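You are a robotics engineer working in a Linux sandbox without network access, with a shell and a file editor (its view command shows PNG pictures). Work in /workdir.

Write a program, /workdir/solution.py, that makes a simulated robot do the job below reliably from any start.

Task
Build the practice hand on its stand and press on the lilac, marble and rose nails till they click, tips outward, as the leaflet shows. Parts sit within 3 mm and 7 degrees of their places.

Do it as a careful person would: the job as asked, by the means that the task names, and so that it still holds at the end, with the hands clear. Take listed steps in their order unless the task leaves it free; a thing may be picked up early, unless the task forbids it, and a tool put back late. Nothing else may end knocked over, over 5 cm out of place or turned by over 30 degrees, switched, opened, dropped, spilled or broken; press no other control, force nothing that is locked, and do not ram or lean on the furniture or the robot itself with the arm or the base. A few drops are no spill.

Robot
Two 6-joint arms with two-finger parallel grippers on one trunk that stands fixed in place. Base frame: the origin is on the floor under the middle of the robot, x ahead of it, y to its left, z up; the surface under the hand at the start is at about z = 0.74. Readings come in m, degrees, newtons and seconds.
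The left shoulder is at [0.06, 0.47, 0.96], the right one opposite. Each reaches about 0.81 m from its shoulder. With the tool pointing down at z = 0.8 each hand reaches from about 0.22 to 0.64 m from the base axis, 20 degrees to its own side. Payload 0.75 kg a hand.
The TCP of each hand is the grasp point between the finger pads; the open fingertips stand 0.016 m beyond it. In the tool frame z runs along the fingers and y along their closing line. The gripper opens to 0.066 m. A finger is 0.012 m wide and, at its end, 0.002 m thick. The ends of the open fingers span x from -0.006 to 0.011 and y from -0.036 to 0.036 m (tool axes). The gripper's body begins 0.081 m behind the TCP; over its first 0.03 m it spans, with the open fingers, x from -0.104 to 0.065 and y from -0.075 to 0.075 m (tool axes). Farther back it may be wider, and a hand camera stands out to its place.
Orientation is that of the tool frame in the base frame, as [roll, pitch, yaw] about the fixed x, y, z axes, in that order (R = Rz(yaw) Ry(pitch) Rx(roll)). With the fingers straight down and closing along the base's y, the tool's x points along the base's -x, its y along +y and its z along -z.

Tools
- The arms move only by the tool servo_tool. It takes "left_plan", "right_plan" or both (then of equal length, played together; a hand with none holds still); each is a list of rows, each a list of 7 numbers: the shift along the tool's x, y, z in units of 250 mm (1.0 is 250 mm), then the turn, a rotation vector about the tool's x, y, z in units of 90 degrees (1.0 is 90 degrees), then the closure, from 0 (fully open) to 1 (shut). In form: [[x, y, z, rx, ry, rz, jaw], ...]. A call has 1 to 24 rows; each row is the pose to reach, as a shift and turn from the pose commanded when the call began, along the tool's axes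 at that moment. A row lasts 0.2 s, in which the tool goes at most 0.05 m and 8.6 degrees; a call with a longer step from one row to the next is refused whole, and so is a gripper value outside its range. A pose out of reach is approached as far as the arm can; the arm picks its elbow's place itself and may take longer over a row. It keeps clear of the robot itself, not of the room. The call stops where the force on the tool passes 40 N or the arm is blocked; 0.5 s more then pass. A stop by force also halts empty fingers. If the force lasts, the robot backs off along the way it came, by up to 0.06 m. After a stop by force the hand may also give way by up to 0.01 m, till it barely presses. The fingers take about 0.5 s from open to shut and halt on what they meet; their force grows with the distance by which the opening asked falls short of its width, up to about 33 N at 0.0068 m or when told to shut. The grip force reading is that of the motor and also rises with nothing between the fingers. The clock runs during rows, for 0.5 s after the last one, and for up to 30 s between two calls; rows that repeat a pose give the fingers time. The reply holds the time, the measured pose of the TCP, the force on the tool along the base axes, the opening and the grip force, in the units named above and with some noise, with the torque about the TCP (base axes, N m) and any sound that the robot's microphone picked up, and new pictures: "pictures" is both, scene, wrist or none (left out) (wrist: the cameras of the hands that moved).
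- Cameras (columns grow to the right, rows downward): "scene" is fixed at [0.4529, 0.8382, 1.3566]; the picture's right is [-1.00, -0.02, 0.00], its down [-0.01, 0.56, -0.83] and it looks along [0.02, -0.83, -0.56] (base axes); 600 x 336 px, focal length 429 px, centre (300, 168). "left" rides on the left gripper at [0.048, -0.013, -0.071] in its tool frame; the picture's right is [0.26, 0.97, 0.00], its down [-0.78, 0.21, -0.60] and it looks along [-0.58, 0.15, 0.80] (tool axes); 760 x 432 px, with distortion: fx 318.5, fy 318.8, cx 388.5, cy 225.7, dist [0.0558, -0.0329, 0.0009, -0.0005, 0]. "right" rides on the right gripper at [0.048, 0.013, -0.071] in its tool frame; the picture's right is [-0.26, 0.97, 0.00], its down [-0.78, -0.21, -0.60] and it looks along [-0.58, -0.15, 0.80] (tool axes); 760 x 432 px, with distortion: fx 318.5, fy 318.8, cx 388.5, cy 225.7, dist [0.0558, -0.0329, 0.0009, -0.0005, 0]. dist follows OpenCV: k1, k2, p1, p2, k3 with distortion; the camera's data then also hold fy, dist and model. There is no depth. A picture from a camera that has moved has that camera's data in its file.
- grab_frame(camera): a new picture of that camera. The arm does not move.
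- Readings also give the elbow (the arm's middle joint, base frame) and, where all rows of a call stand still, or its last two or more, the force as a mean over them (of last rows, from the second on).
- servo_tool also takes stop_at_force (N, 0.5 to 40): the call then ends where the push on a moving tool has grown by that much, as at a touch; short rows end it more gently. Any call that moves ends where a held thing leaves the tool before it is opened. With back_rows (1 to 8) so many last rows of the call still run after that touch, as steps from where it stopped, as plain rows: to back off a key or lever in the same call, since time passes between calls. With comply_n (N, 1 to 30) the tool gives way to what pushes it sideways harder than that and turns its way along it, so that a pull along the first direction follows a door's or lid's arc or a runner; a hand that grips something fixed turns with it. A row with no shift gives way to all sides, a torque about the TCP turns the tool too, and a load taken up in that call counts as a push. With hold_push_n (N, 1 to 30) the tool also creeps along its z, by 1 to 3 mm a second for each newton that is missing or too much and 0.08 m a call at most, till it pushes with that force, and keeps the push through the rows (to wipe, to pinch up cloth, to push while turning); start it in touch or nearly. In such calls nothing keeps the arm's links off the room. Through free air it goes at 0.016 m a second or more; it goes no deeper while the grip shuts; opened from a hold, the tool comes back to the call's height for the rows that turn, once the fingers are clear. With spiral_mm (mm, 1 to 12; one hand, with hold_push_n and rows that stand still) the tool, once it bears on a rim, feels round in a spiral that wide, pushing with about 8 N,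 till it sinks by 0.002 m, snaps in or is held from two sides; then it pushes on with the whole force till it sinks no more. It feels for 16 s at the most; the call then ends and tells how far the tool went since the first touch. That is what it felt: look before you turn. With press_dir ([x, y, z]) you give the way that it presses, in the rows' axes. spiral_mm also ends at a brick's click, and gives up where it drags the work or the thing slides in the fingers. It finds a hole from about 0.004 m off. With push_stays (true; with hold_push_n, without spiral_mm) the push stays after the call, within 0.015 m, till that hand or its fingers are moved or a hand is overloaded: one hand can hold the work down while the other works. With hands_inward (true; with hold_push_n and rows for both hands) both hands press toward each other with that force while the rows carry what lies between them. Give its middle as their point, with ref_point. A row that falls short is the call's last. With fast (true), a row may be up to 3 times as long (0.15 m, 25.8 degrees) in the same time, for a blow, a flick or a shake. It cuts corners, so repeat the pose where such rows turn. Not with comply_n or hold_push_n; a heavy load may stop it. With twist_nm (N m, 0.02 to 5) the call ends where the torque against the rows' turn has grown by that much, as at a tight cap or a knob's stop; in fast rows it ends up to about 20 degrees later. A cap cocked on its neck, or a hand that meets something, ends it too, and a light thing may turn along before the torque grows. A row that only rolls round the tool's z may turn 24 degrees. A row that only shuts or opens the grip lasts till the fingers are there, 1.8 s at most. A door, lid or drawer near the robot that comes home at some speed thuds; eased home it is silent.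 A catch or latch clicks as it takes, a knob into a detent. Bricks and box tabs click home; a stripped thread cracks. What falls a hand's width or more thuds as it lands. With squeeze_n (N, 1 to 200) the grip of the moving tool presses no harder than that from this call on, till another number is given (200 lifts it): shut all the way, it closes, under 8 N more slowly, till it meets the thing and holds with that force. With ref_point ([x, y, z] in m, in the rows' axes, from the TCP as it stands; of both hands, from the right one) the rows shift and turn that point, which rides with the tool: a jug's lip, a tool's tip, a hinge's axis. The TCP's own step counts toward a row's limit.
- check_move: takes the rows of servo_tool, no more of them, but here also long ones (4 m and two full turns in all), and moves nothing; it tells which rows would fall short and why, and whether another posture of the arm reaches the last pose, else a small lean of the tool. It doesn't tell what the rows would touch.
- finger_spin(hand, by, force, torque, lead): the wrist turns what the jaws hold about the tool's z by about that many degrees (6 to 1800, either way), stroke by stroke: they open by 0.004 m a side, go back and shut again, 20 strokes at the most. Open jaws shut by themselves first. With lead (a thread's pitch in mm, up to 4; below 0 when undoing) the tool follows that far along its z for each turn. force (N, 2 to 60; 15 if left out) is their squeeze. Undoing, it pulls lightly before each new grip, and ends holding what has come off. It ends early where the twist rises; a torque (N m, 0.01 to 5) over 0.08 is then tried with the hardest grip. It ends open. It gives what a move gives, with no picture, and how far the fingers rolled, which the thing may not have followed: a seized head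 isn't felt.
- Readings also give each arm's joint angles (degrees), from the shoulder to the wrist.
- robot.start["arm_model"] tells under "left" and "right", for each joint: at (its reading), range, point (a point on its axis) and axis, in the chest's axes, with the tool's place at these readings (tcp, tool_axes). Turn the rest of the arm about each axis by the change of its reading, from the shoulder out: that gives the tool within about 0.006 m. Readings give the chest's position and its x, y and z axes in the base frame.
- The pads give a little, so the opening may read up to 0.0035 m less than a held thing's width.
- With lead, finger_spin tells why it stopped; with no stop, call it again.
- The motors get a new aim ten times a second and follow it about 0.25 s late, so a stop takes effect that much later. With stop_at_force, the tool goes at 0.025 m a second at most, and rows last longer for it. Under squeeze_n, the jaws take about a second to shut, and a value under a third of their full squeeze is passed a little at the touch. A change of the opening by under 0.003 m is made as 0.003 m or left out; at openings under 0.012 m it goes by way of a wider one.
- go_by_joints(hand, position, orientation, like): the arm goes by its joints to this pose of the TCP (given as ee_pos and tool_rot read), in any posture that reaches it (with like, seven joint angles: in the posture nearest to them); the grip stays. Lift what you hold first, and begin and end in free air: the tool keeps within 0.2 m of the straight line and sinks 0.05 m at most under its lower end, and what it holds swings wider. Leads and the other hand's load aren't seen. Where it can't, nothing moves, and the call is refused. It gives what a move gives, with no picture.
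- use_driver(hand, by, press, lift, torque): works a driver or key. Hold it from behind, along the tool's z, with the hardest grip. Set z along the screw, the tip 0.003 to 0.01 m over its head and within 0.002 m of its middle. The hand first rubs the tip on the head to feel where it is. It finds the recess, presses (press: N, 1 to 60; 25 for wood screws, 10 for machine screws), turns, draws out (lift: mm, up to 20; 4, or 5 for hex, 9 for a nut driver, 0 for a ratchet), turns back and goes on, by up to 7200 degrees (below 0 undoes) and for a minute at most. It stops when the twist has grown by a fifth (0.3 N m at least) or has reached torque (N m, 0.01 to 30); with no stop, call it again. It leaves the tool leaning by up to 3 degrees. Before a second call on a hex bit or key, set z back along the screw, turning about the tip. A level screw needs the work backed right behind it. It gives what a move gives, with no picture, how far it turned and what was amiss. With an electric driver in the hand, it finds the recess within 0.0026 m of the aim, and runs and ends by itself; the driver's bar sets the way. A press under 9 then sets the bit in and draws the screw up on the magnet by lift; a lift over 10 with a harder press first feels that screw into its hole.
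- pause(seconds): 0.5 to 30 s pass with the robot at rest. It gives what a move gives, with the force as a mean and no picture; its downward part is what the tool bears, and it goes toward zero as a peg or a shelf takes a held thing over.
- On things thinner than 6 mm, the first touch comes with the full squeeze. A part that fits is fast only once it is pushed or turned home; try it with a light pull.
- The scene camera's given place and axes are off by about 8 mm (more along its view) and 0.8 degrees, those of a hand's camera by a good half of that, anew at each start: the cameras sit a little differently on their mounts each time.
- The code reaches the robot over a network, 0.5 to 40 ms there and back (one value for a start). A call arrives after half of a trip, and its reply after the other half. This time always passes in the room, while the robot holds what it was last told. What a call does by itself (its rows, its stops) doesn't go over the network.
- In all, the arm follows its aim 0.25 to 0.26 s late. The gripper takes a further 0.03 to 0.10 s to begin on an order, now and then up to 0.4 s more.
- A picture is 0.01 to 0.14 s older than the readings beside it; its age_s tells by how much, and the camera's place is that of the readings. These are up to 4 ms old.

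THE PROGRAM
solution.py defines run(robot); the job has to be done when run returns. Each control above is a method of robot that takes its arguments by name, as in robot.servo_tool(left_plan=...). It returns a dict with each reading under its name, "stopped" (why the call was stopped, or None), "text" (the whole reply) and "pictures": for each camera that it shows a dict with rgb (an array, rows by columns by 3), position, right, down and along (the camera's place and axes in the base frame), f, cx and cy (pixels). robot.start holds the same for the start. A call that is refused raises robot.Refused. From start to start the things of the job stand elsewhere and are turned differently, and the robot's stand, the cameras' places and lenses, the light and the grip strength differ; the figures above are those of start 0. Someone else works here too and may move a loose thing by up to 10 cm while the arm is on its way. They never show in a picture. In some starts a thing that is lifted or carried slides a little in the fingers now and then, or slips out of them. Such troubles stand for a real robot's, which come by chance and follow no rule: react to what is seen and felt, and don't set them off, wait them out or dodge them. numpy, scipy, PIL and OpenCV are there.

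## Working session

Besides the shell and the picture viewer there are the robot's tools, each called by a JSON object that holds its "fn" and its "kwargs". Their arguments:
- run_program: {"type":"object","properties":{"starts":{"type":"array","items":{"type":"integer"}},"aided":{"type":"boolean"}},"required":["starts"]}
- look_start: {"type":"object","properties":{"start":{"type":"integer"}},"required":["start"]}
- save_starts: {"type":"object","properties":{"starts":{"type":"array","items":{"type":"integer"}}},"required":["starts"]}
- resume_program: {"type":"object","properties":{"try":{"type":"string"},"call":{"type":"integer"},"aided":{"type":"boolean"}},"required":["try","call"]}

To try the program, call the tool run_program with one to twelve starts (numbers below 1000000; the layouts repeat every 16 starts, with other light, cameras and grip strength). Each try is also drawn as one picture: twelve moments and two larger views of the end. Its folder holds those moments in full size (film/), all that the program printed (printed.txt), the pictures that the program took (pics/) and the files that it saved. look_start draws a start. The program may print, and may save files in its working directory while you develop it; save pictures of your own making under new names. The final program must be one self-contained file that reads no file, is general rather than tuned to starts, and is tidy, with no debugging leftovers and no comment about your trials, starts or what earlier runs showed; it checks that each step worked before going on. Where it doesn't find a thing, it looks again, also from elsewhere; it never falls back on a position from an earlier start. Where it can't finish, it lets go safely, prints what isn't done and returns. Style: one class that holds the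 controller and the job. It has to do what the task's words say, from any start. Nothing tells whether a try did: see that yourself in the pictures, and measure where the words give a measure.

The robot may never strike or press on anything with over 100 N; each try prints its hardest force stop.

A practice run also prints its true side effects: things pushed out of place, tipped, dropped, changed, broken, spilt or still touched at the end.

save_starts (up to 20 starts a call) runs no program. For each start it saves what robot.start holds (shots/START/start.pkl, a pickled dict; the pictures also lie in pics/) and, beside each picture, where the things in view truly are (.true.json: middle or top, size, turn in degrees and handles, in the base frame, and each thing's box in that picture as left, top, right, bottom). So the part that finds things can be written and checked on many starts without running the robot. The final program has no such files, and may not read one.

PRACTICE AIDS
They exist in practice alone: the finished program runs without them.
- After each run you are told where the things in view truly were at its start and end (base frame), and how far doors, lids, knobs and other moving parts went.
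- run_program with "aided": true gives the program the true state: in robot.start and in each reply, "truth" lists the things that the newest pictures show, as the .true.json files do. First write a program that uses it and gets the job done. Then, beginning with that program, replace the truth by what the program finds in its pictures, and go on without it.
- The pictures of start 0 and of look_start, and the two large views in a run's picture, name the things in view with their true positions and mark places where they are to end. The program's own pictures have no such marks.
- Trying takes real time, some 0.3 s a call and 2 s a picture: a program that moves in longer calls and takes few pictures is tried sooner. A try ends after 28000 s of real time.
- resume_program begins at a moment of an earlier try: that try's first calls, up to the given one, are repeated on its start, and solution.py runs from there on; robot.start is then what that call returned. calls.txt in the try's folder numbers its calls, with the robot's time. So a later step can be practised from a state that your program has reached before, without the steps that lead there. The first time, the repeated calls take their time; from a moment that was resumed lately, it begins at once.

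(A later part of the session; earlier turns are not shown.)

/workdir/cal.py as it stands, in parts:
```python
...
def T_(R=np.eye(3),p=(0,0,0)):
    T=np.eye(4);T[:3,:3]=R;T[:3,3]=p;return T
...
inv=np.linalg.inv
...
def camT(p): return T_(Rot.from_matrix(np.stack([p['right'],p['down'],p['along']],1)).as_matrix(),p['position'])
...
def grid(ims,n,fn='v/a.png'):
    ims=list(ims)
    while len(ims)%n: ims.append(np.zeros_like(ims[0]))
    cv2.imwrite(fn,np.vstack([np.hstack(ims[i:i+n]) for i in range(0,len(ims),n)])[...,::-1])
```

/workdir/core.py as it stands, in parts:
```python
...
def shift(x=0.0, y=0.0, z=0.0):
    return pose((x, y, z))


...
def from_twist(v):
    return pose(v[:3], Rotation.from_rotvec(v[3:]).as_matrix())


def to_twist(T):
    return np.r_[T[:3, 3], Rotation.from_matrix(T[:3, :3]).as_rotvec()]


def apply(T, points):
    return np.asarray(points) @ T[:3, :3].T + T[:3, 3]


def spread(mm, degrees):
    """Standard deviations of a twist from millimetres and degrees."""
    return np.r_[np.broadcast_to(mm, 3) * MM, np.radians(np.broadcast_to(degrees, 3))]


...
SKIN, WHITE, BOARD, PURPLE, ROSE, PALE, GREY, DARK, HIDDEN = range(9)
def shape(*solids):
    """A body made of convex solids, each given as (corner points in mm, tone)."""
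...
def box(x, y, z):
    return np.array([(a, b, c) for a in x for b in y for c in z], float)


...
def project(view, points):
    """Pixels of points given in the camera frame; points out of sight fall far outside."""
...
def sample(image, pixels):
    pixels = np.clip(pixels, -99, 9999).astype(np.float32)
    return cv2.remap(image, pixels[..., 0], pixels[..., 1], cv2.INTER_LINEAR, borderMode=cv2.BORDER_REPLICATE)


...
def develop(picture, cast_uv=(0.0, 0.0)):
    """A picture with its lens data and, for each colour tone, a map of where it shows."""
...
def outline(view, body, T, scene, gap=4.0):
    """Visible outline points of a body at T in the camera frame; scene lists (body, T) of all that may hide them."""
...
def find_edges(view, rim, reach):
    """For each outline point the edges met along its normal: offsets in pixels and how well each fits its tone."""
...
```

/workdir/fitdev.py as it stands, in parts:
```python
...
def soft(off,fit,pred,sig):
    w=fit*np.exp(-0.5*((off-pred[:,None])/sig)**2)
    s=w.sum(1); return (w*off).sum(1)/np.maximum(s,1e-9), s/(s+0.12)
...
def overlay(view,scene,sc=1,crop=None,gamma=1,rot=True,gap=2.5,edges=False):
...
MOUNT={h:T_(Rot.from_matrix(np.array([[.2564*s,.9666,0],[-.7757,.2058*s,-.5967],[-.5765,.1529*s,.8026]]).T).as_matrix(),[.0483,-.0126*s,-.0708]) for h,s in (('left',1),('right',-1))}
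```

View /workdir/v/a.png

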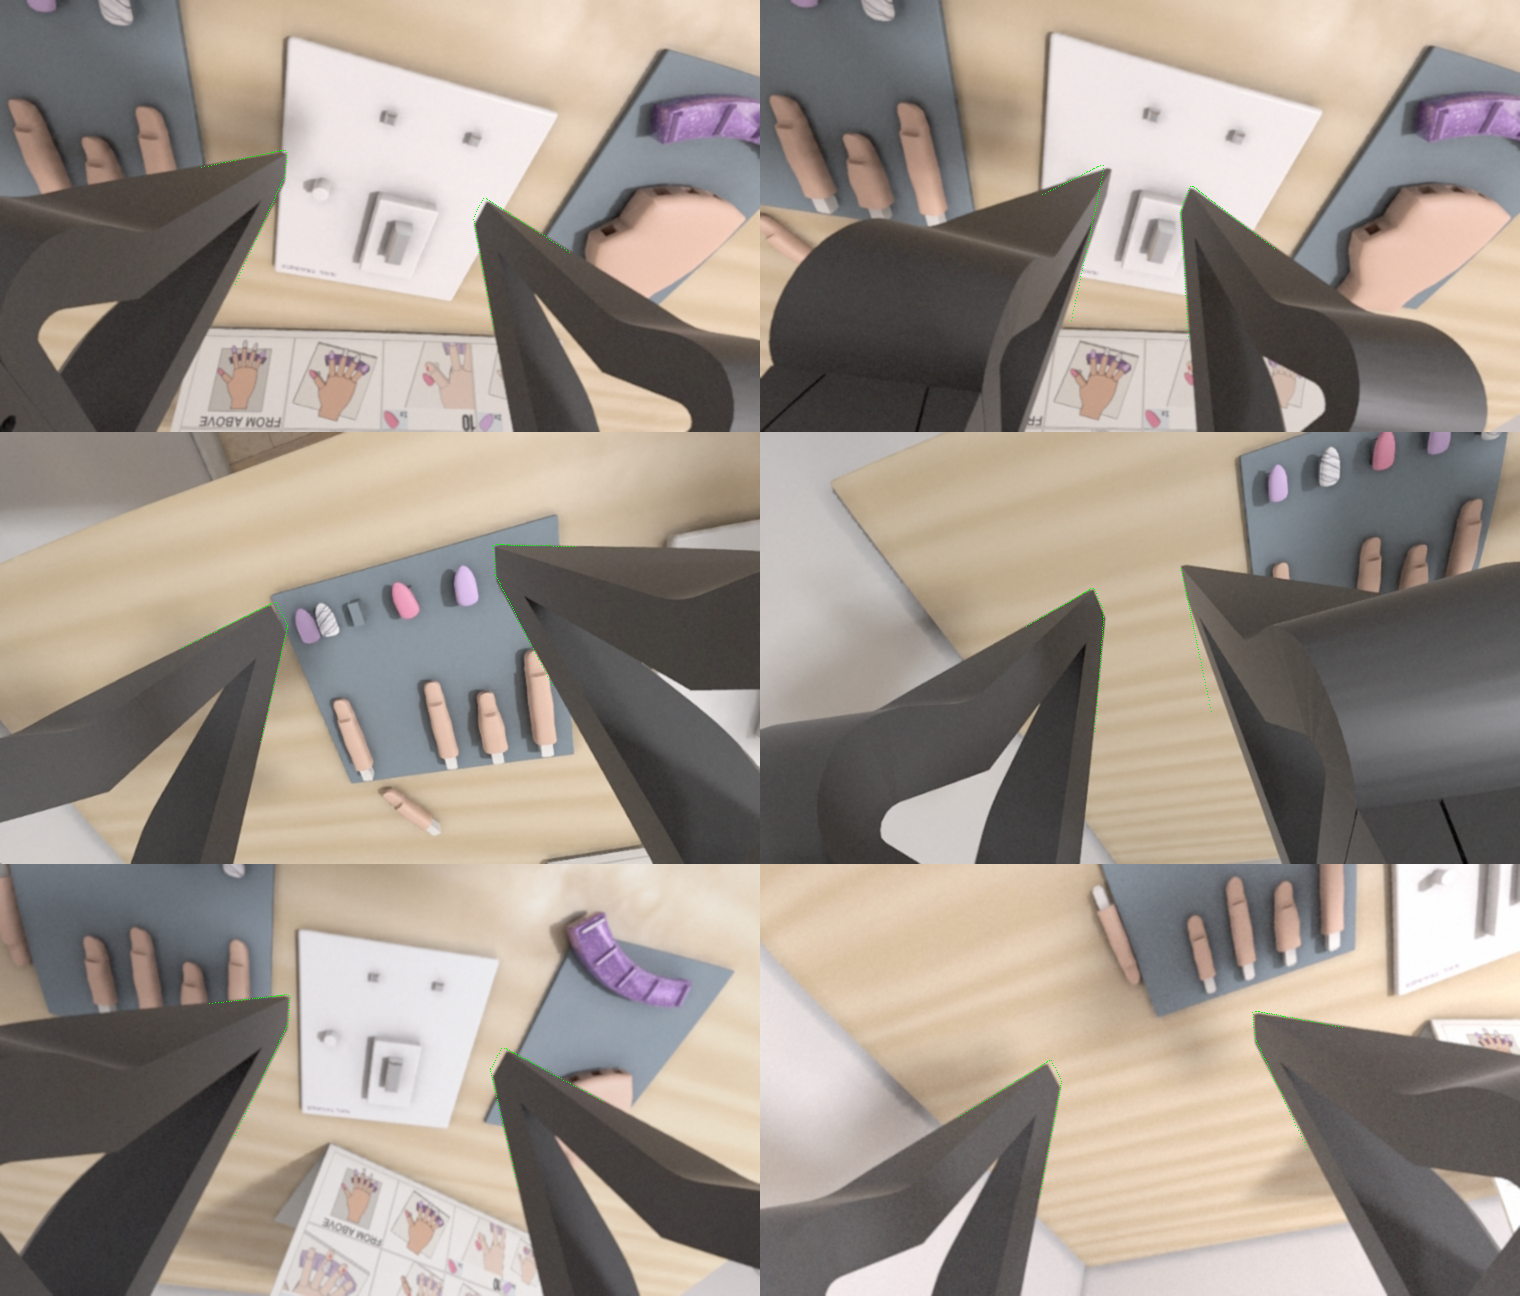

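```bash
cd /workdir && cat >> fitdev.py <<'EOF'
from scipy.spatial import cKDTree
def bundle(make,p0,psd,groups,reaches=(14,8,5,4,4),gap=4,verbose=True):
    """make(p)->{name:[(points mm,tone),..]}; group: Bag(C,C0,prior,views=[(view,[(name,T or fn(p),track)],extra)])"""
    p=np.array(p0,float);p0=p.copy();psd=np.broadcast_to(np.array(psd,float),p.shape);n=len(p)
    cat=lambda S:np.vstack([np.asarray(s[0],float) for s in S])*1e-3
    Tof=lambda T,p:T(p) if callable(T) else T
    for L in reaches:
        S=make(p);B={k:shape(*v) for k,v in S.items()};V={k:cat(v) for k,v in S.items()}
        dV={k:[] for k in S}
        for e in np.eye(n):
            S2=make(p+e*1e-3)
            for k in S: dV[k].append((cat(S2[k])-V[k])/1e-3)
        dV={k:np.array(v).reshape(n,-1,3) for k,v in dV.items()};eidx={k:cKDTree(V[k]).query(B[k].edges)[1] for k in S}
        D=[]
        for g in groups:
            Jc=[];Jp=[];O=[];Fi=[];tn=[]
            for view,world,extra in g.views:
                scene=[(B[k],inv(g.C)@Tof(T,p)) for k,T,_ in world]+list(extra)
                for k,Tf,tr in world:
                    if not tr: continue
                    T=Tof(Tf,p);U=inv(g.C)@T;r=outline(view,B[k],U,scene,gap)
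                    if len(r.points)==0: continue
                    o,f=find_edges(view,r,L);P=apply(U,r.points)
                    G=np.stack([((project(view,P+e*1e-6)-r.pixels)*r.normal).sum(1)/1e-6 for e in np.eye(3)],1)
                    Jc.append(-np.c_[G,np.cross(P,G)])
                    E=B[k].edges;a=E[:,0];d=E[:,1]-a;t=np.clip(np.einsum('nek,ek->ne',r.points[:,None]-a,d)/(d*d).sum(1),0,1)
                    e=np.linalg.norm(r.points[:,None]-a-t[...,None]*d,axis=2).argmin(1);t=t[np.arange(len(e)),e][:,None]
                    dP=(dV[k][:,eidx[k][e,0]]*(1-t)+dV[k][:,eidx[k][e,1]]*t)@U[:3,:3].T
                    if callable(Tf):
                        for j,ee in enumerate(np.eye(n)):
                            T2=Tf(p+ee*1e-3)
                            if not np.array_equal(T2,T): dP[j]+=(apply(inv(g.C)@T2,r.points)-P)/1e-3
                    Jp.append(np.einsum('pnk,nk->np',dP,G));O.append(o);Fi.append(f);tn.append(r.tone)
            D.append(Bag(Jc=np.vstack(Jc),Jp=np.vstack(Jp),O=np.vstack(O),F=np.vstack(Fi),tone=np.concatenate(tn),x=np.zeros(6),x0=to_twist(inv(g.C0)@g.C)))
        dp=np.zeros(n)
        for sig in np.geomspace(L/2,max(.8,L/6),5):
            Hp=np.diag(psd**-2.);bp=-(p-p0)/psd**2
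            for g,d in zip(groups,D):
                d.m,d.w=soft(d.O,d.F,d.Jc@d.x+d.Jp@dp,sig);W=d.w/(sig**2*4)
                d.Hi=inv(d.Jc.T@(d.Jc*W[:,None])+np.diag(g.prior**-2.));d.b=d.Jc.T@(W*d.m)-d.x0/g.prior**2;d.Hcp=d.Jc.T@(d.Jp*W[:,None])
                Hp=Hp+d.Jp.T@(d.Jp*W[:,None])-d.Hcp.T@d.Hi@d.Hcp;bp=bp+d.Jp.T@(W*d.m)-d.Hcp.T@d.Hi@d.b
            dp=np.linalg.solve(Hp,bp) if n else dp
            for d in D: d.x=d.Hi@(d.b-d.Hcp@dp)
        p=p+dp
        for g,d in zip(groups,D):
            g.C=g.C@from_twist(d.x);d.res=d.m-d.Jc@d.x-d.Jp@dp;g.hit=d.w.mean();g.rms=np.sqrt((d.w*d.res**2).sum()/d.w.sum());g.sd=np.sqrt(np.diag(d.Hi))
    if verbose:
        w=np.concatenate([d.w for d in D]);res=np.concatenate([d.res for d in D]);tn=np.concatenate([d.tone for d in D])
        for t in np.unique(tn): m=tn==t;print('tone',t,'n',m.sum(),'hit %.2f mean %.2f rms %.2f'%(w[m].mean(),(w*res)[m].sum()/w[m].sum(),np.sqrt((w*res**2)[m].sum()/w[m].sum())))
    return p,(np.sqrt(np.diag(inv(Hp))) if n else None)
MD=np.array([1000]*3+[57.3]*3)
EOF
cat > an7.py <<'EOF'
from an6 import *
def jawpts(p,s):
    xa,xb,zt,tt,xn,tn,xf,tf,yi,y0,xn2=p
    pts=np.array([(xa,y0,zt),(xb,y0,zt),(xa,y0+tt,zt),(xb,y0+tt,zt),(xn,yi,-24),(xn2,tn,-24),(xf,yi,-24),(xf,tf,-24)],float)
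    lower=np.array([(17,3.5,-23),(17,14,-23),(-10,3.5,-23),(-10,10,-23),(30,6,-40),(30,36,-40),(-18,6,-64),(-18,30,-64),(30,6,-64),(30,36,-64)],float)
    return [(pts*[1,s,1],DARK),(lower*[1,s,1],HIDDEN)]
make=lambda p:{1:jawpts(p,1),-1:jawpts(p,-1)}
G=[Bag(C=MOUNT[h],C0=MOUNT[h],prior=spread(4,.5),views=[(v,[(s,shift(y=s*w/2),True) for s in (1,-1)],()) for v,w in vs]) for h,vs in groups]
p=np.array([7,-1.5,17,1,16,12,-10,10.,2.5,0,16])
bundle(make,p,1e-3,G,reaches=(45,30,14))
p,sd=bundle(make,p,3,G,reaches=(14,10,8,5,4,4))
print(p,sd)
E=np.array([to_twist(inv(g.C0)@g.C)*MD for g in G]);print(E.mean(0),E.std(0));print(np.array([[g.hit,g.rms] for g in G]).T.round(2));print(G[0].sd*MD,G[5].sd*MD)
print(E[:6])
pickle.dump((p,G[0].C,G[1].C),open('m_jaw.pkl','wb'))
B={k:shape(*v) for k,v in make(p).items()}
grid([overlay(v,[(B[k],inv(g.C)@T) for k,T,_ in w],1.5,(130,90,640,380),gamma=.6,rot=False) for g in G[:2] for v,w,_ in g.views[::3]],2)
EOF
python3 an7.py
```

```text
tone 7 n 5226 hit 0.73 mean 0.23 rms 1.89
tone 7 n 7630 hit 0.84 mean 0.00 rms 0.14
[  8.013   -1.9282  20.1632   1.7575  16.      20.7448 -17.581   10.       4.2437   0.0103  16.8846] [0.6406 0.6446 0.2315 0.141  3.     0.3574 0.6413 3.     0.0836 0.0717 0.6378]
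[-0.8054 -1.485   1.1978  0.0469 -0.0031  0.0582] [2.808  2.8397 5.3423 0.3021 0.1576 0.2669]
[[0.84 0.85 0.79 0.85 0.86 0.81 0.85 0.79 0.86 0.85 0.85 0.83 0.84 0.81 0.85 0.81 0.86 0.85 0.85 0.85 0.83 0.85 0.83 0.85 0.86 0.86 0.82 0.85 0.81 0.86 0.82 0.85 0.82
  0.8 ]
 [0.16 0.15 0.12 0.09 0.12 0.12 0.12 0.17 0.12 0.1  0.14 0.11 0.16 0.13 0.18 0.15 0.11 0.14 0.11 0.13 0.12 0.15 0.16 0.15 0.12 0.1  0.17 0.14 0.19 0.09 0.18 0.13 0.21
  0.16]]
[0.2853 0.1683 0.1559 0.1081 0.1573 0.0538] [0.5054 0.2942 0.2249 0.1858 0.2785 0.081 ]
[[ 1.1849 -4.4138 -4.3914  0.5011 -0.1169  0.0336]
 [ 2.0964  1.8159  6.6154 -0.3875 -0.221   0.2766]
 [-3.0473 -1.7946  4.2443 -0.1278  0.2172  0.1441]
 [-0.7724 -4.546  -1.2813  0.2939  0.0333  0.0858]
 [-8.2248 -4.0117  4.2192  0.4124 -0.161   0.2437]
 [-1.0957 -1.3564 -1.1195 -0.1759  0.1163  0.562 ]]
```

View /workdir/v/a.png

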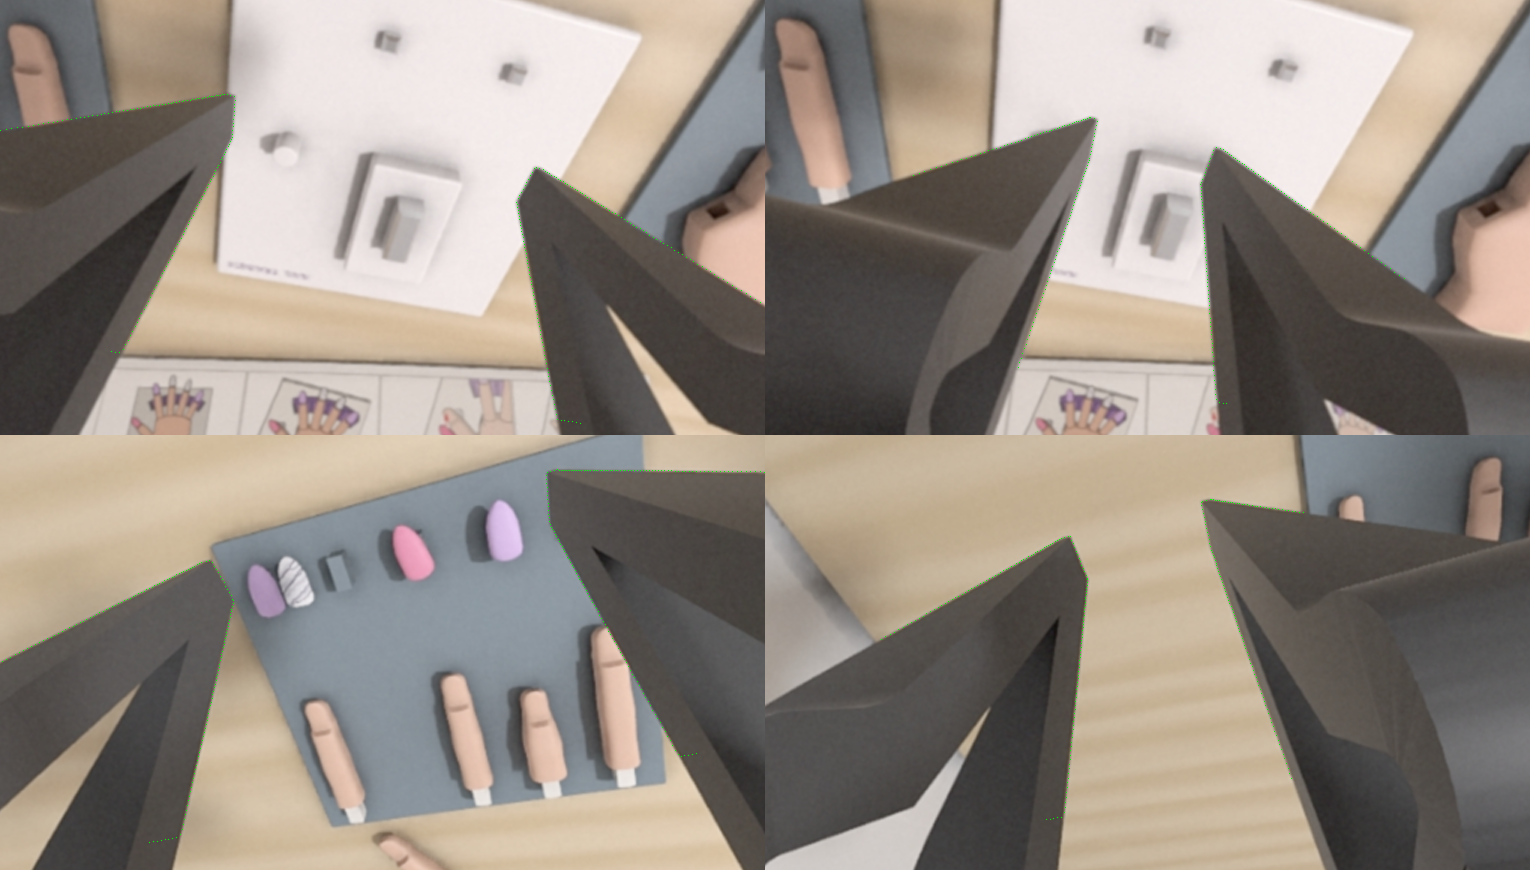

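```bash
cd /workdir && cat > an8.py <<'EOF'
from an6 import *
pj,CL,CR=pickle.load(open('m_jaw.pkl','rb'))
def jawpts(p,s):
    xc,zc,r,y1,y0=p
    tip=np.array([(8,0,20.15),(-1.9,0,20.15),(8,1.75,20.15),(-1.9,1.75,20.15),(16,4.25,-24),(16.9,20.75,-24),(-17.6,4.25,-24),(-17.6,10,-24)],float)
    a=np.radians(np.arange(-40,101,20))
    lower=[(xc+r*np.cos(t),y,zc+r*np.sin(t)) for t in a for y in (y0,y1)]+[(-17.6,4.25,-24),(-32,8,-64),(-32,y1,-64)]
    return [(tip*[1,s,1],DARK),(np.array(lower)*[1,s,1],DARK)]
make=lambda p:{1:jawpts(p,1),-1:jawpts(p,-1)}
G=[]
for h,C in (('left',CL),('right',CR)):
    vs=[(c.develop(L[i][2]['pictures'][h]),L[i][2][h+'_gripper_width']) for i in (5,6,7,8,9)]
    G.append(Bag(C=C,C0=C,prior=spread(.01,.001),views=[(v,[(s,shift(y=s*w/2),True) for s in (1,-1)],()) for v,w in vs]))
p,sd=bundle(make,[10,-42,20,55,7],[10,10,10,10,.01],G,reaches=(45,40,30,14,10,8))
print(p,sd)
B={k:shape(*v) for k,v in make(p).items()}
grid([overlay(v,[(B[k],inv(g.C)@T) for k,T,_ in w],.66,gamma=.6,rot=False) for g in G[:2] for v,w,_ in g.views[::2]],3)
EOF
python3 an8.py
```

```text
tone 7 n 3311 hit 0.61 mean -0.18 rms 0.88
[ 15.5425 -47.1938  11.868   55.5222   7.0002] [0.2447 0.1416 0.2209 9.3232 0.01  ]
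```

View /workdir/v/a.png

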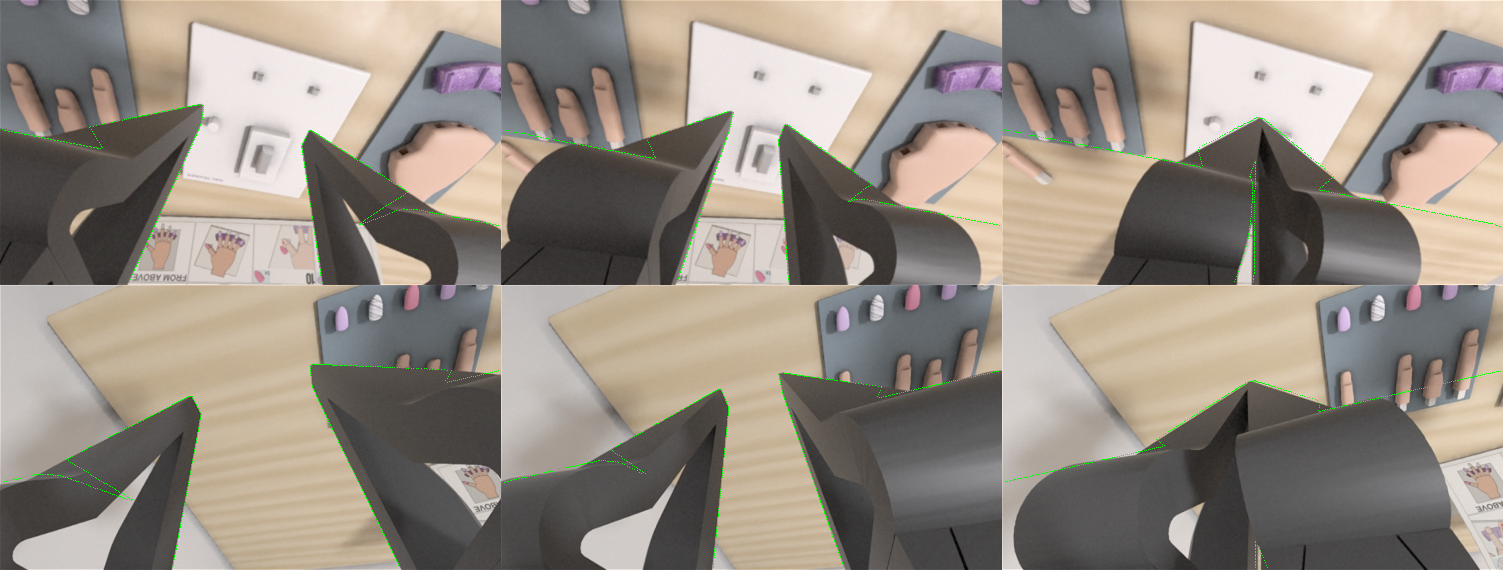

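```bash
cd /workdir && cat >> fitdev.py <<'EOF'
def jaw_solids(s,tone=HIDDEN,grow=0.0):
    tip=np.array([(8,0,20.15),(-1.9,0,20.15),(8,1.75,20.15),(-1.9,1.75,20.15),(19,5.6,-38),(19.7,26.8,-38),(-22.6,5.6,-38),(-22.6,13,-38)],float)
    tip=tip+grow*np.array([(1,-1,1),(-1,-1,1),(1,1,1),(-1,1,1),(1,-1,0),(1,1,0),(-1,-1,0),(-1,1,0)])
    a=np.radians(np.arange(-40,101,20))
    lower=np.array([(15.5+12.3*np.cos(t),y,-47.2+12.3*np.sin(t)) for t in a for y in (5,32)]+[(-22,5,-36),(-33,6,-64),(-33,32,-64)])
    return [(tip*[1,s,1],tone),(lower*[1,s,1],HIDDEN)]
JAW={s:shape(*jaw_solids(s,HIDDEN,.6)) for s in (1,-1)}
def grip_occ(M,w): return [(JAW[s],inv(M)@shift(y=s*w/2)) for s in (1,-1)]
def toolT(r,h): return T_(mat(r[h+'_tool_rot']),r[h+'_ee_pos'])
def raw_ortho(view,C,T,x0,x1,y0,y1,z,res,plane='xy'):
    xs=np.arange(x0,x1,res);ys=np.arange(y1,y0,-res);a,b,d=np.broadcast_arrays(xs[None],ys[:,None],z)
    G=np.stack({'xy':(a,b,d),'xz':(a,d,b),'yz':(d,a,b)}[plane],-1)*1e-3
    im=np.clip(c.sample(view.rgb,project(view,apply(inv(C)@T,G))),0,255).astype(np.uint8)
    return im
def ticks(im,x0,x1,y0,y1,res,step=10,lab=20):
    for x in range(int(np.ceil(x0/step))*step,int(x1),step):
        for y in range(int(np.ceil(y0/step))*step,int(y1)+1,step):
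            cv2.circle(im,(int(round((x-x0)/res)),int(round((y1-y)/res))),0 if (x%50 or y%50) else 2,(0,255,0),-1)
        if x%lab==0: cv2.putText(im,str(x),(int((x-x0)/res)-8,10),0,.33,(255,0,0),1,cv2.LINE_AA)
    for y in range(int(np.ceil(y0/lab))*lab,int(y1),lab): cv2.putText(im,str(y),(0,int((y1-y)/res)+3),0,.33,(255,0,0),1,cv2.LINE_AA)
    return im
EOF
cat > an9.py <<'EOF'
from fitdev import *
L=pickle.load(open('runs/005_start15/log.pkl','rb'))
pj,CL,CR=pickle.load(open('m_jaw.pkl','rb'));M={'left':CL,'right':CR}
def make(p):
    return {'S':[(box((-90,90),(-100,100),(0,p[0])),WHITE)],'PB':[(box((-80,80),(-110,110),(0,6)),BOARD)],'FB':[(box((-105,105),(-100,100),(0,6)),BOARD)]}
S=lambda p:T_(Rz(-93+p[3]),[0.479+p[1]*1e-3,0.081+p[2]*1e-3,0.74])
PB=lambda p:T_(Rz(-90+p[6]),[0.448+p[4]*1e-3,0.303+p[5]*1e-3,0.74])
FB=T_(Rz(-90),[0.445,-0.17,0.74])
G=[]
for i in [4]+list(range(12,60,2))+list(range(62,80,2)):
    r=L[i][2];h=list(r['pictures'])[0];pic=r['pictures'][h];Tt=camT(pic)@inv(MOUNT[h]);C=Tt@M[h]
    G.append(Bag(i=i,h=h,Tt=Tt,C=C,C0=C,prior=spread(8,4),views=[(c.develop(pic),[('S',S,True),('PB',PB,True),('FB',FB,True)],grip_occ(M[h],.066))]))
p0=[8,0,0,0,0,0,0]
bundle(make,p0,1e-3,G,reaches=(40,25,14))
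p,sd=bundle(make,p0,[3,.5,.5,.5,.5,.5,.5],G,reaches=(10,8,5,4))
print(p,sd)
for g in G:
    T=g.C@inv(M[g.h]);E=to_twist(inv(g.Tt)@T)
    print(g.i,g.h,'tool',(E*MD).round(1),'world',(np.r_[g.Tt[:3,:3]@E[:3],g.Tt[:3,:3]@E[3:]]*MD).round(1),'%.2f %.2f'%(g.hit,g.rms),(g.sd*MD).max().round(1),np.array(L[g.i][2][g.h+'_joint angles'])[[0,1,3,4,5,6]].round())
pickle.dump((G,S(p),PB(p),FB),open('m_cams.pkl','wb'))
EOF
python3 an9.py
```

```text
tone 1 n 3210 hit 0.77 mean -0.73 rms 1.36
tone 2 n 6826 hit 0.62 mean -0.40 rms 1.10
tone 1 n 3200 hit 0.74 mean -0.04 rms 0.45
tone 2 n 6769 hit 0.59 mean -0.06 rms 0.41
[ 5.2179  0.9976  1.4858 -0.2675 -0.2194  4.0723 -0.4673] [0.1303 0.1999 0.1779 0.0671 0.3517 0.2141 0.0755]
4 left tool [ 2.1 -4.9 -0.3 -0.4 -2.1  3.5] world [-2.1 -4.9  0.3  0.4 -2.  -3.5] 0.76 0.47 0.6 [50. 40. 62.  0. 80. 50.]
12 left tool [ 0.5 -4.  -0.6 -0.4 -1.9  3.4] world [-0.5 -4.   0.5  0.3 -1.9 -3.5] 0.74 0.48 0.5 [46. 47. 57.  0. 78. 46.]
14 left tool [-2.  -1.7 -1.9 -1.5 -0.9  3.6] world [ 0.3 -2.7  1.8  0.3 -1.5 -3.7] 0.77 0.24 0.4 [44. 46. 63.  0. 75. -2.]
16 left tool [-1.1  1.2 -1.3 -1.4 -0.1  3.9] world [ 1.2 -1.1  1.2 -0.2 -1.3 -3.9] 0.70 0.50 0.8 [ 41.  46.  61.   0.  75. -49.]
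18 left tool [-1.8  5.  -3.1 -0.3  1.1  3.7] world [ 2.5 -5.   2.6  1.  -0.4 -3.7] 0.76 0.41 0.8 [ 44.  50.  48. -10.  85. -85.]
20 left tool [ 1.  -2.5 -0.6  1.  -1.3  3.2] world [ 1.2 -2.4  0.7 -0.2 -2.  -3. ] 0.75 0.51 0.8 [41. 56. 39. 10. 87. 85.]
22 left tool [ 0.4 -3.3 -5.6 -1.3 -0.3  4.4] world [-4.1 -0.2  5.1  1.6 -2.4 -3.5] 0.72 0.36 0.5 [ 41.  27. 105.   9.  26. -16.]
24 left tool [ 6.1 -4.2 -3.5  0.9 -1.4  4. ] world [-7.  -4.2  0.7  0.8 -1.4 -4. ] 0.66 0.41 0.4 [ 57.  34.  89. -28.  47.  74.]
26 left tool [ 3.   0.6 -1.4 -1.5  0.5  3.8] world [ 0.6  3.4  0.   0.4 -2.9 -2.9] 0.66 0.23 0.9 [ 30.  37.  87.  29.  48. -78.]
28 left tool [-1.8 -4.7 -3.1 -1.4 -1.2  3.3] world [-0.7 -5.1  2.9  0.4 -1.6 -3.4] 0.75 0.33 0.9 [47. 33. 68.  0. 82. 17.]
30 left tool [ 1.1  2.9 -4.1 -0.6 -1.8  3.1] world [ 0.8  2.9  4.2 -0.8 -1.8 -3.1] 0.65 0.29 1.6 [ 19.  45.  56.   8. 103.  19.]
32 left tool [ 0.8  3.  -4.9 -0.3 -1.9  3.8] world [-0.6  2.9  4.9  0.2 -1.8 -3.8] 0.67 0.15 1.0 [23. 28. 98.  0. 57. 23.]
34 left tool [ 2.2  1.8 -5.2 -1.5 -0.1  3.8] world [ 0.7  2.8  5.2  0.5 -1.3 -3.8] 0.65 0.41 0.7 [ 20.  28.  98.  -0.  57. -40.]
36 left tool [-1.1  1.6 -5.1  1.3 -1.4  3.9] world [-0.8  1.7  5.1  0.5 -1.8 -3.9] 0.63 0.25 1.1 [25. 29. 92.  0. 60. 85.]
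38 left tool [ 2.4 -3.2 -6.4  0.4 -0.5  4.5] world [-5.2 -3.3  4.4  1.7 -0.4 -4.1] 0.56 0.29 1.0 [ 32.  21. 126. -59.  18.  86.]
40 left tool [  6.  -10.   -8.4   1.3   0.7   4. ] world [-12.5   5.4   4.5   0.9  -0.6  -4.2] 0.40 0.35 1.3 [   5.   24.  116. -132.  -37.   76.]
42 left tool [-1.2 -3.8 -0.4  0.3 -1.1  3.1] world [ 3.9 -0.5  0.9  1.4  0.6 -2.9] 0.16 0.07 7.8 [ 37.  38.  88. -26.  65. 120.]
44 left tool [ 2.1  1.7 -4.4 -1.1  0.3  3.6] world [ 2.   0.1  4.8  0.2  0.2 -3.8] 0.64 0.45 0.9 [ 31.  31.  87. -20.  72. -62.]
46 left tool [ 0.5  4.3 -2.7 -0.5 -1.9  3.4] world [ 0.8  4.3  2.7 -1.1 -1.8 -3.3] 0.78 0.21 1.7 [23. 30. 95. 10. 80. 19.]
48 left tool [ 2.6 -1.  -4.3 -1.9 -1.6  3.7] world [-2.5 -1.1  4.4  1.8 -1.5 -3.8] 0.58 0.55 0.8 [ 30.  16. 121.  -0.  45.  30.]
50 left tool [ 2.1  0.6 -6.2 -1.3  0.   4. ] world [-0.3  2.1  6.2  0.6 -1.1 -4.1] 0.71 0.63 0.6 [ 27.  16. 122.  -0.  45. -33.]
52 left tool [-0.9  1.6 -4.7  1.3 -1.4  4. ] world [-0.9  1.5  4.7  0.5 -1.8 -4.1] 0.76 0.18 1.4 [ 30.  16. 119.   0.  46.  90.]
54 left tool [ 13.2  -3.2 -10.5  -0.2   0.3   4.7] world [-16.6  -3.4   2.6   2.5   0.4  -4. ] 0.39 0.89 0.8 [ 43.  14. 143. -85.  20. 123.]
56 left tool [  3.8  -9.3 -10.    2.5   0.9   4. ] world [-10.4   5.9   7.6   0.7   0.8  -4.7] 0.34 0.70 0.7 [  12.   15.  133. -132.  -32.   70.]
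58 left tool [ 0.4  0.8 -6.6 -0.6  1.2  4. ] world [ 0.4 -1.2  6.6  1.  -0.5 -4.1] 0.70 0.32 1.1 [ 33.  15. 120. -14.  48. -78.]
62 right tool [ 0.3 -1.1 -5.9  0.   0.9  1.5] world [-0.2 -1.1  5.9 -0.   0.9 -1.5] 0.73 0.05 2.1 [38. 43. 71.  0. 67. 38.]
64 right tool [-13.8  14.    0.8   6.4   2.9   6.4] world [-5.3 19.  -1.  -5.8 -4.2 -6.2] 0.65 0.72 1.1 [ 37.  43.  72.  -0.  66. -23.]
66 right tool [ 20.6  -1.3 -10.   -1.2  -0.1   1.7] world [  1.6 -22.3   4.9   0.1   1.6  -1.4] 0.47 0.58 0.8 [ 29.  40.  84.  16.  53. -70.]
68 right tool [-0.7 -5.  -4.5 -2.3 -0.1  0.7] world [ 3.   4.4  4.2 -1.4  1.7 -1. ] 0.66 0.78 1.3 [ 40.  43.  68. -11.  70. -86.]
70 right tool [-0.2 -0.9 -6.   0.6  0.7  1.5] world [-0.3 -0.8  6.  -0.   0.9 -1.5] 0.72 0.13 1.1 [39. 45. 67. -0. 68. 78.]
72 right tool [ 1.7 -0.9 -6.  -1.1  1.2  1.1] world [ 1.1 -0.   6.2 -0.7  1.1 -1.4] 0.72 0.44 0.8 [ 40.  69.  14.  -7. 117. -22.]
74 right tool [ 1.6 -0.2 -7.1 -0.2  1.   1.2] world [ 1.7  0.   7.1 -0.4  0.9 -1.2] 0.87 0.07 4.0 [36. 46. 77. 14. 81. 31.]
76 right tool [ 0.5 -1.1 -5.8  0.1  0.9  1.6] world [-0.3 -0.9  5.9 -0.1  0.9 -1.6] 0.64 0.11 0.8 [ 44.  32. 100.   0.  50.  44.]
78 right tool [ 0.1 -0.2 -6.3 -0.4  1.   1.8] world [ 0.3  0.1  6.3 -0.7  0.8 -1.8] 0.50 0.43 2.1 [ 44.  32. 100.  -0.  50. -16.]Traceback (most recent call last):
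  File "/workdir/an9.py", line 20, in <module>
    pickle.dump((G,S(p),PB(p),FB),open('m_cams.pkl','wb'))
    ~~~~~~~~~~~^^^^^^^^^^^^^^^^^^^^^^^^^^^^^^^^^^^^^^^^^^^
_pickle.PicklingError: Can't pickle <function <lambda> at 0x7fc7e32b8180>: attribute lookup <lambda> on __main__ failed
```

```bash
cd /workdir && sed -i 's/g.sd=np.sqrt(np.diag(d.Hi))/g.sd=np.sqrt(np.diag(d.Hi));g.cov=d.Hi/' fitdev.py && sed -i '$d' an9.py && sed -i '/^for g in G:/,$d' an9.py && cat >> an9.py <<'EOF'
def basis(g):
    r=L[g.i][2];K=Kin(L[0][2],g.h);q=np.radians(np.array(r[g.h+'_joint angles'])[K.J]);pp,R,J=K.fk(q)
    Rb=np.kron(np.eye(2),R.T);Jt=Rb@J
    # gravity moments of a point mass near the wrist
    m=(J[:3]+np.cross(J[3:].T,-0.12*R[:,2]).T)[2]
    return np.c_[Jt,np.eye(6),Jt[:,1]*m[1],Jt[:,2]*m[2],Jt[:,4]*m[4]]
pr=np.r_[np.radians([1,1,1,2,2,4]),spread(3,.5),.1,.1,.1]
for rep in range(3):
  for h in ('left','right'):
    gs=[g for g in G if g.h==h];w=np.ones(len(gs))
    A=[basis(g) for g in gs];E=[to_twist(inv(g.Tt)@g.C@inv(M[h])) for g in gs]
    R_,t_=M[h][:3,:3],M[h][:3,3];Ad=np.block([[R_,np.cross(t_,R_.T).T],[np.zeros((3,3)),R_]])
    W=[inv(Ad@g.cov@Ad.T+np.diag(spread(.5,.2)**2)) for g in gs]
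    for it in range(10):
        x=np.linalg.solve(sum(k*a.T@b@a for k,a,b in zip(w,A,W))+np.diag(pr**-2),sum(k*a.T@b@e for k,a,b,e in zip(w,A,W,E)))
        d2=np.array([(e-a@x)@b@(e-a@x) for a,b,e in zip(A,W,E)]);w=1/(1+d2/12)
    for g,a,e in zip(gs,A,E):
        if rep==2: print(g.i,((e-a@x)*MD).round(1),'%.2f %.2f'%(g.hit,g.rms))
        else: g.C0=g.C=g.Tt@from_twist(a@x)@M[h];g.prior=spread(2,.7)
    if rep==2: print(h,np.degrees(x[:6]),x[6:12]*MD,x[12:])
  if rep<2:
    p,sd=bundle(make,p,[3,.5,.5,.5,.5,.5,.5] if rep else 1e-3,G,reaches=(14,8,5,4)) if rep else bundle(make,[6,0,0,0,0,0,0],1e-3,G,reaches=(14,8,5,4));print(p)
ims=[]
for g in G:
    if g.i in (4,28,30,44,54,68): ims.append(overlay(g.views[0][0],[(shape(*make(p)[k]),inv(g.C)@(T(p) if callable(T) else T)) for k,T,_ in g.views[0][1]]+g.views[0][2]))
grid(ims,2)
for g in G: g.view=g.views[0][0];g.occ=g.views[0][2];del g.views
pickle.dump((G,S(p),PB(p),FB),open('m_cams.pkl','wb'))
EOF
python3 an9.py
```

```text
tone 1 n 3210 hit 0.77 mean -0.73 rms 1.36
tone 2 n 6826 hit 0.62 mean -0.40 rms 1.10
tone 1 n 3200 hit 0.74 mean -0.04 rms 0.45
tone 2 n 6769 hit 0.59 mean -0.06 rms 0.41
[ 5.2179  0.9976  1.4858 -0.2675 -0.2194  4.0723 -0.4673] [0.1303 0.1999 0.1779 0.0671 0.3517 0.2141 0.0755]
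tone 1 n 3231 hit 0.65 mean -0.21 rms 0.59
tone 2 n 6827 hit 0.56 mean -0.12 rms 0.47
[ 5.9999  0.     -0.0001 -0.     -0.      0.0001 -0.0001]
tone 1 n 3218 hit 0.71 mean -0.01 rms 0.45
tone 2 n 6793 hit 0.60 mean -0.07 rms 0.37
[ 4.8441  1.7186  0.8304 -0.1751  0.1069  3.1233 -0.3217]
4 [ 2.2 -2.1  3.1 -0.1 -0.3  0.2] 0.77 0.42
12 [ 0.4 -1.7  1.6  0.1 -0.3  0.1] 0.74 0.47
14 [-1.1 -1.2  0.3 -0.2 -0.   0.2] 0.77 0.25
16 [-1.1 -1.2  1.  -0.4 -0.3  0. ] 0.74 0.37
18 [-1.9  1.3 -0.8  0.4  0.4  0.3] 0.76 0.40
20 [ 0.2 -0.3 -0.4  0.7  0.2  0.1] 0.74 0.53
22 [-0.6 -1.3 -0.3 -0.8  0.4  0.2] 0.71 0.36
24 [ 3.   0.1  2.4  0.2 -0.  -0. ] 0.65 0.41
26 [-0.1  0.9  0.9 -0.8 -0.1  0. ] 0.66 0.25
28 [ 0.6 -3.5  1.3 -0.3  0.1  0.2] 0.74 0.44
30 [ 3.3  0.7 -2.6  0.2 -0.4  0. ] 0.64 0.24
32 [ 0.7  2.7 -0.7  0.4 -0.5 -0.1] 0.67 0.22
34 [ 1.5  0.5 -1.  -0.2  0.  -0.1] 0.63 0.42
36 [-2.   3.  -0.8  0.7  0.   0. ] 0.62 0.31
38 [-2.2  0.4  0.6 -0.6 -0.2  0.1] 0.55 0.32
40 [ 1.9 -0.3 -4.  -0.2  0.3  0.2] 0.40 0.37
42 [-0.7  0.7 -1.3  0.   0.1 -0.5] 0.20 0.29
44 [ 1.8 -1.6  0.4  0.2 -0.  -0. ] 0.66 0.47
46 [ 0.4  0.5 -0.   0.4 -0.6 -0.1] 0.77 0.26
48 [ 0.7 -1.7  1.1 -1.1 -0.3 -0.2] 0.56 0.55
50 [-0.6  0.3 -0.6 -0.2  0.4 -0.1] 0.69 0.66
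52 [-1.4  1.3  1.1  0.7 -0.2 -0. ] 0.75 0.20
54 [ 4.3 -0.1 -1.6  0.  -0.1 -0.3] 0.49 0.43
56 [ 1.   1.4 -1.   0.4  0.3  0. ] 0.32 0.60
58 [-0.9  0.2 -0.3  0.4  0.5 -0. ] 0.69 0.35
left [ 0.5485 -1.4038  2.3842 -1.3153 -0.9383 -2.4073] [ 1.5202 -0.1151 -6.7786 -0.101  -0.3626  0.0377] [-0.0678  0.1651  0.0005]
62 [-0.3 -0.   0.3  0.  -0.1 -0.1] 0.73 0.05
64 [-0.5  0.5  0.1  0.1  0.2  0. ] 0.65 0.48
66 [-0.5 -0.1  0.7 -0.1  0.5  0.5] 0.42 0.67
68 [ 0.3 -0.5  0.2 -0.1 -0.3 -0.1] 0.57 0.42
70 [-0.2  0.1  0.2  0.1 -0.  -0.1] 0.72 0.13
72 [ 0.1 -0.3 -0.2 -0.  -0.  -0.1] 0.70 0.15
74 [ 0.   0.  -0.4  0.  -0.  -0.1] 0.87 0.07
76 [ 0.3  0.  -0.  -0.   0.   0.1] 0.58 0.46
78 [-0.   0.2 -0.3 -0.1 -0.   0.1] 0.50 0.38
right [-0.2206 -0.0785 -0.2374  0.4828  1.2045  1.1413] [ 0.357  -0.4491 -4.2854 -0.0713  0.1763  0.0179] [-0.0085  0.0321 -0.027 ]
```

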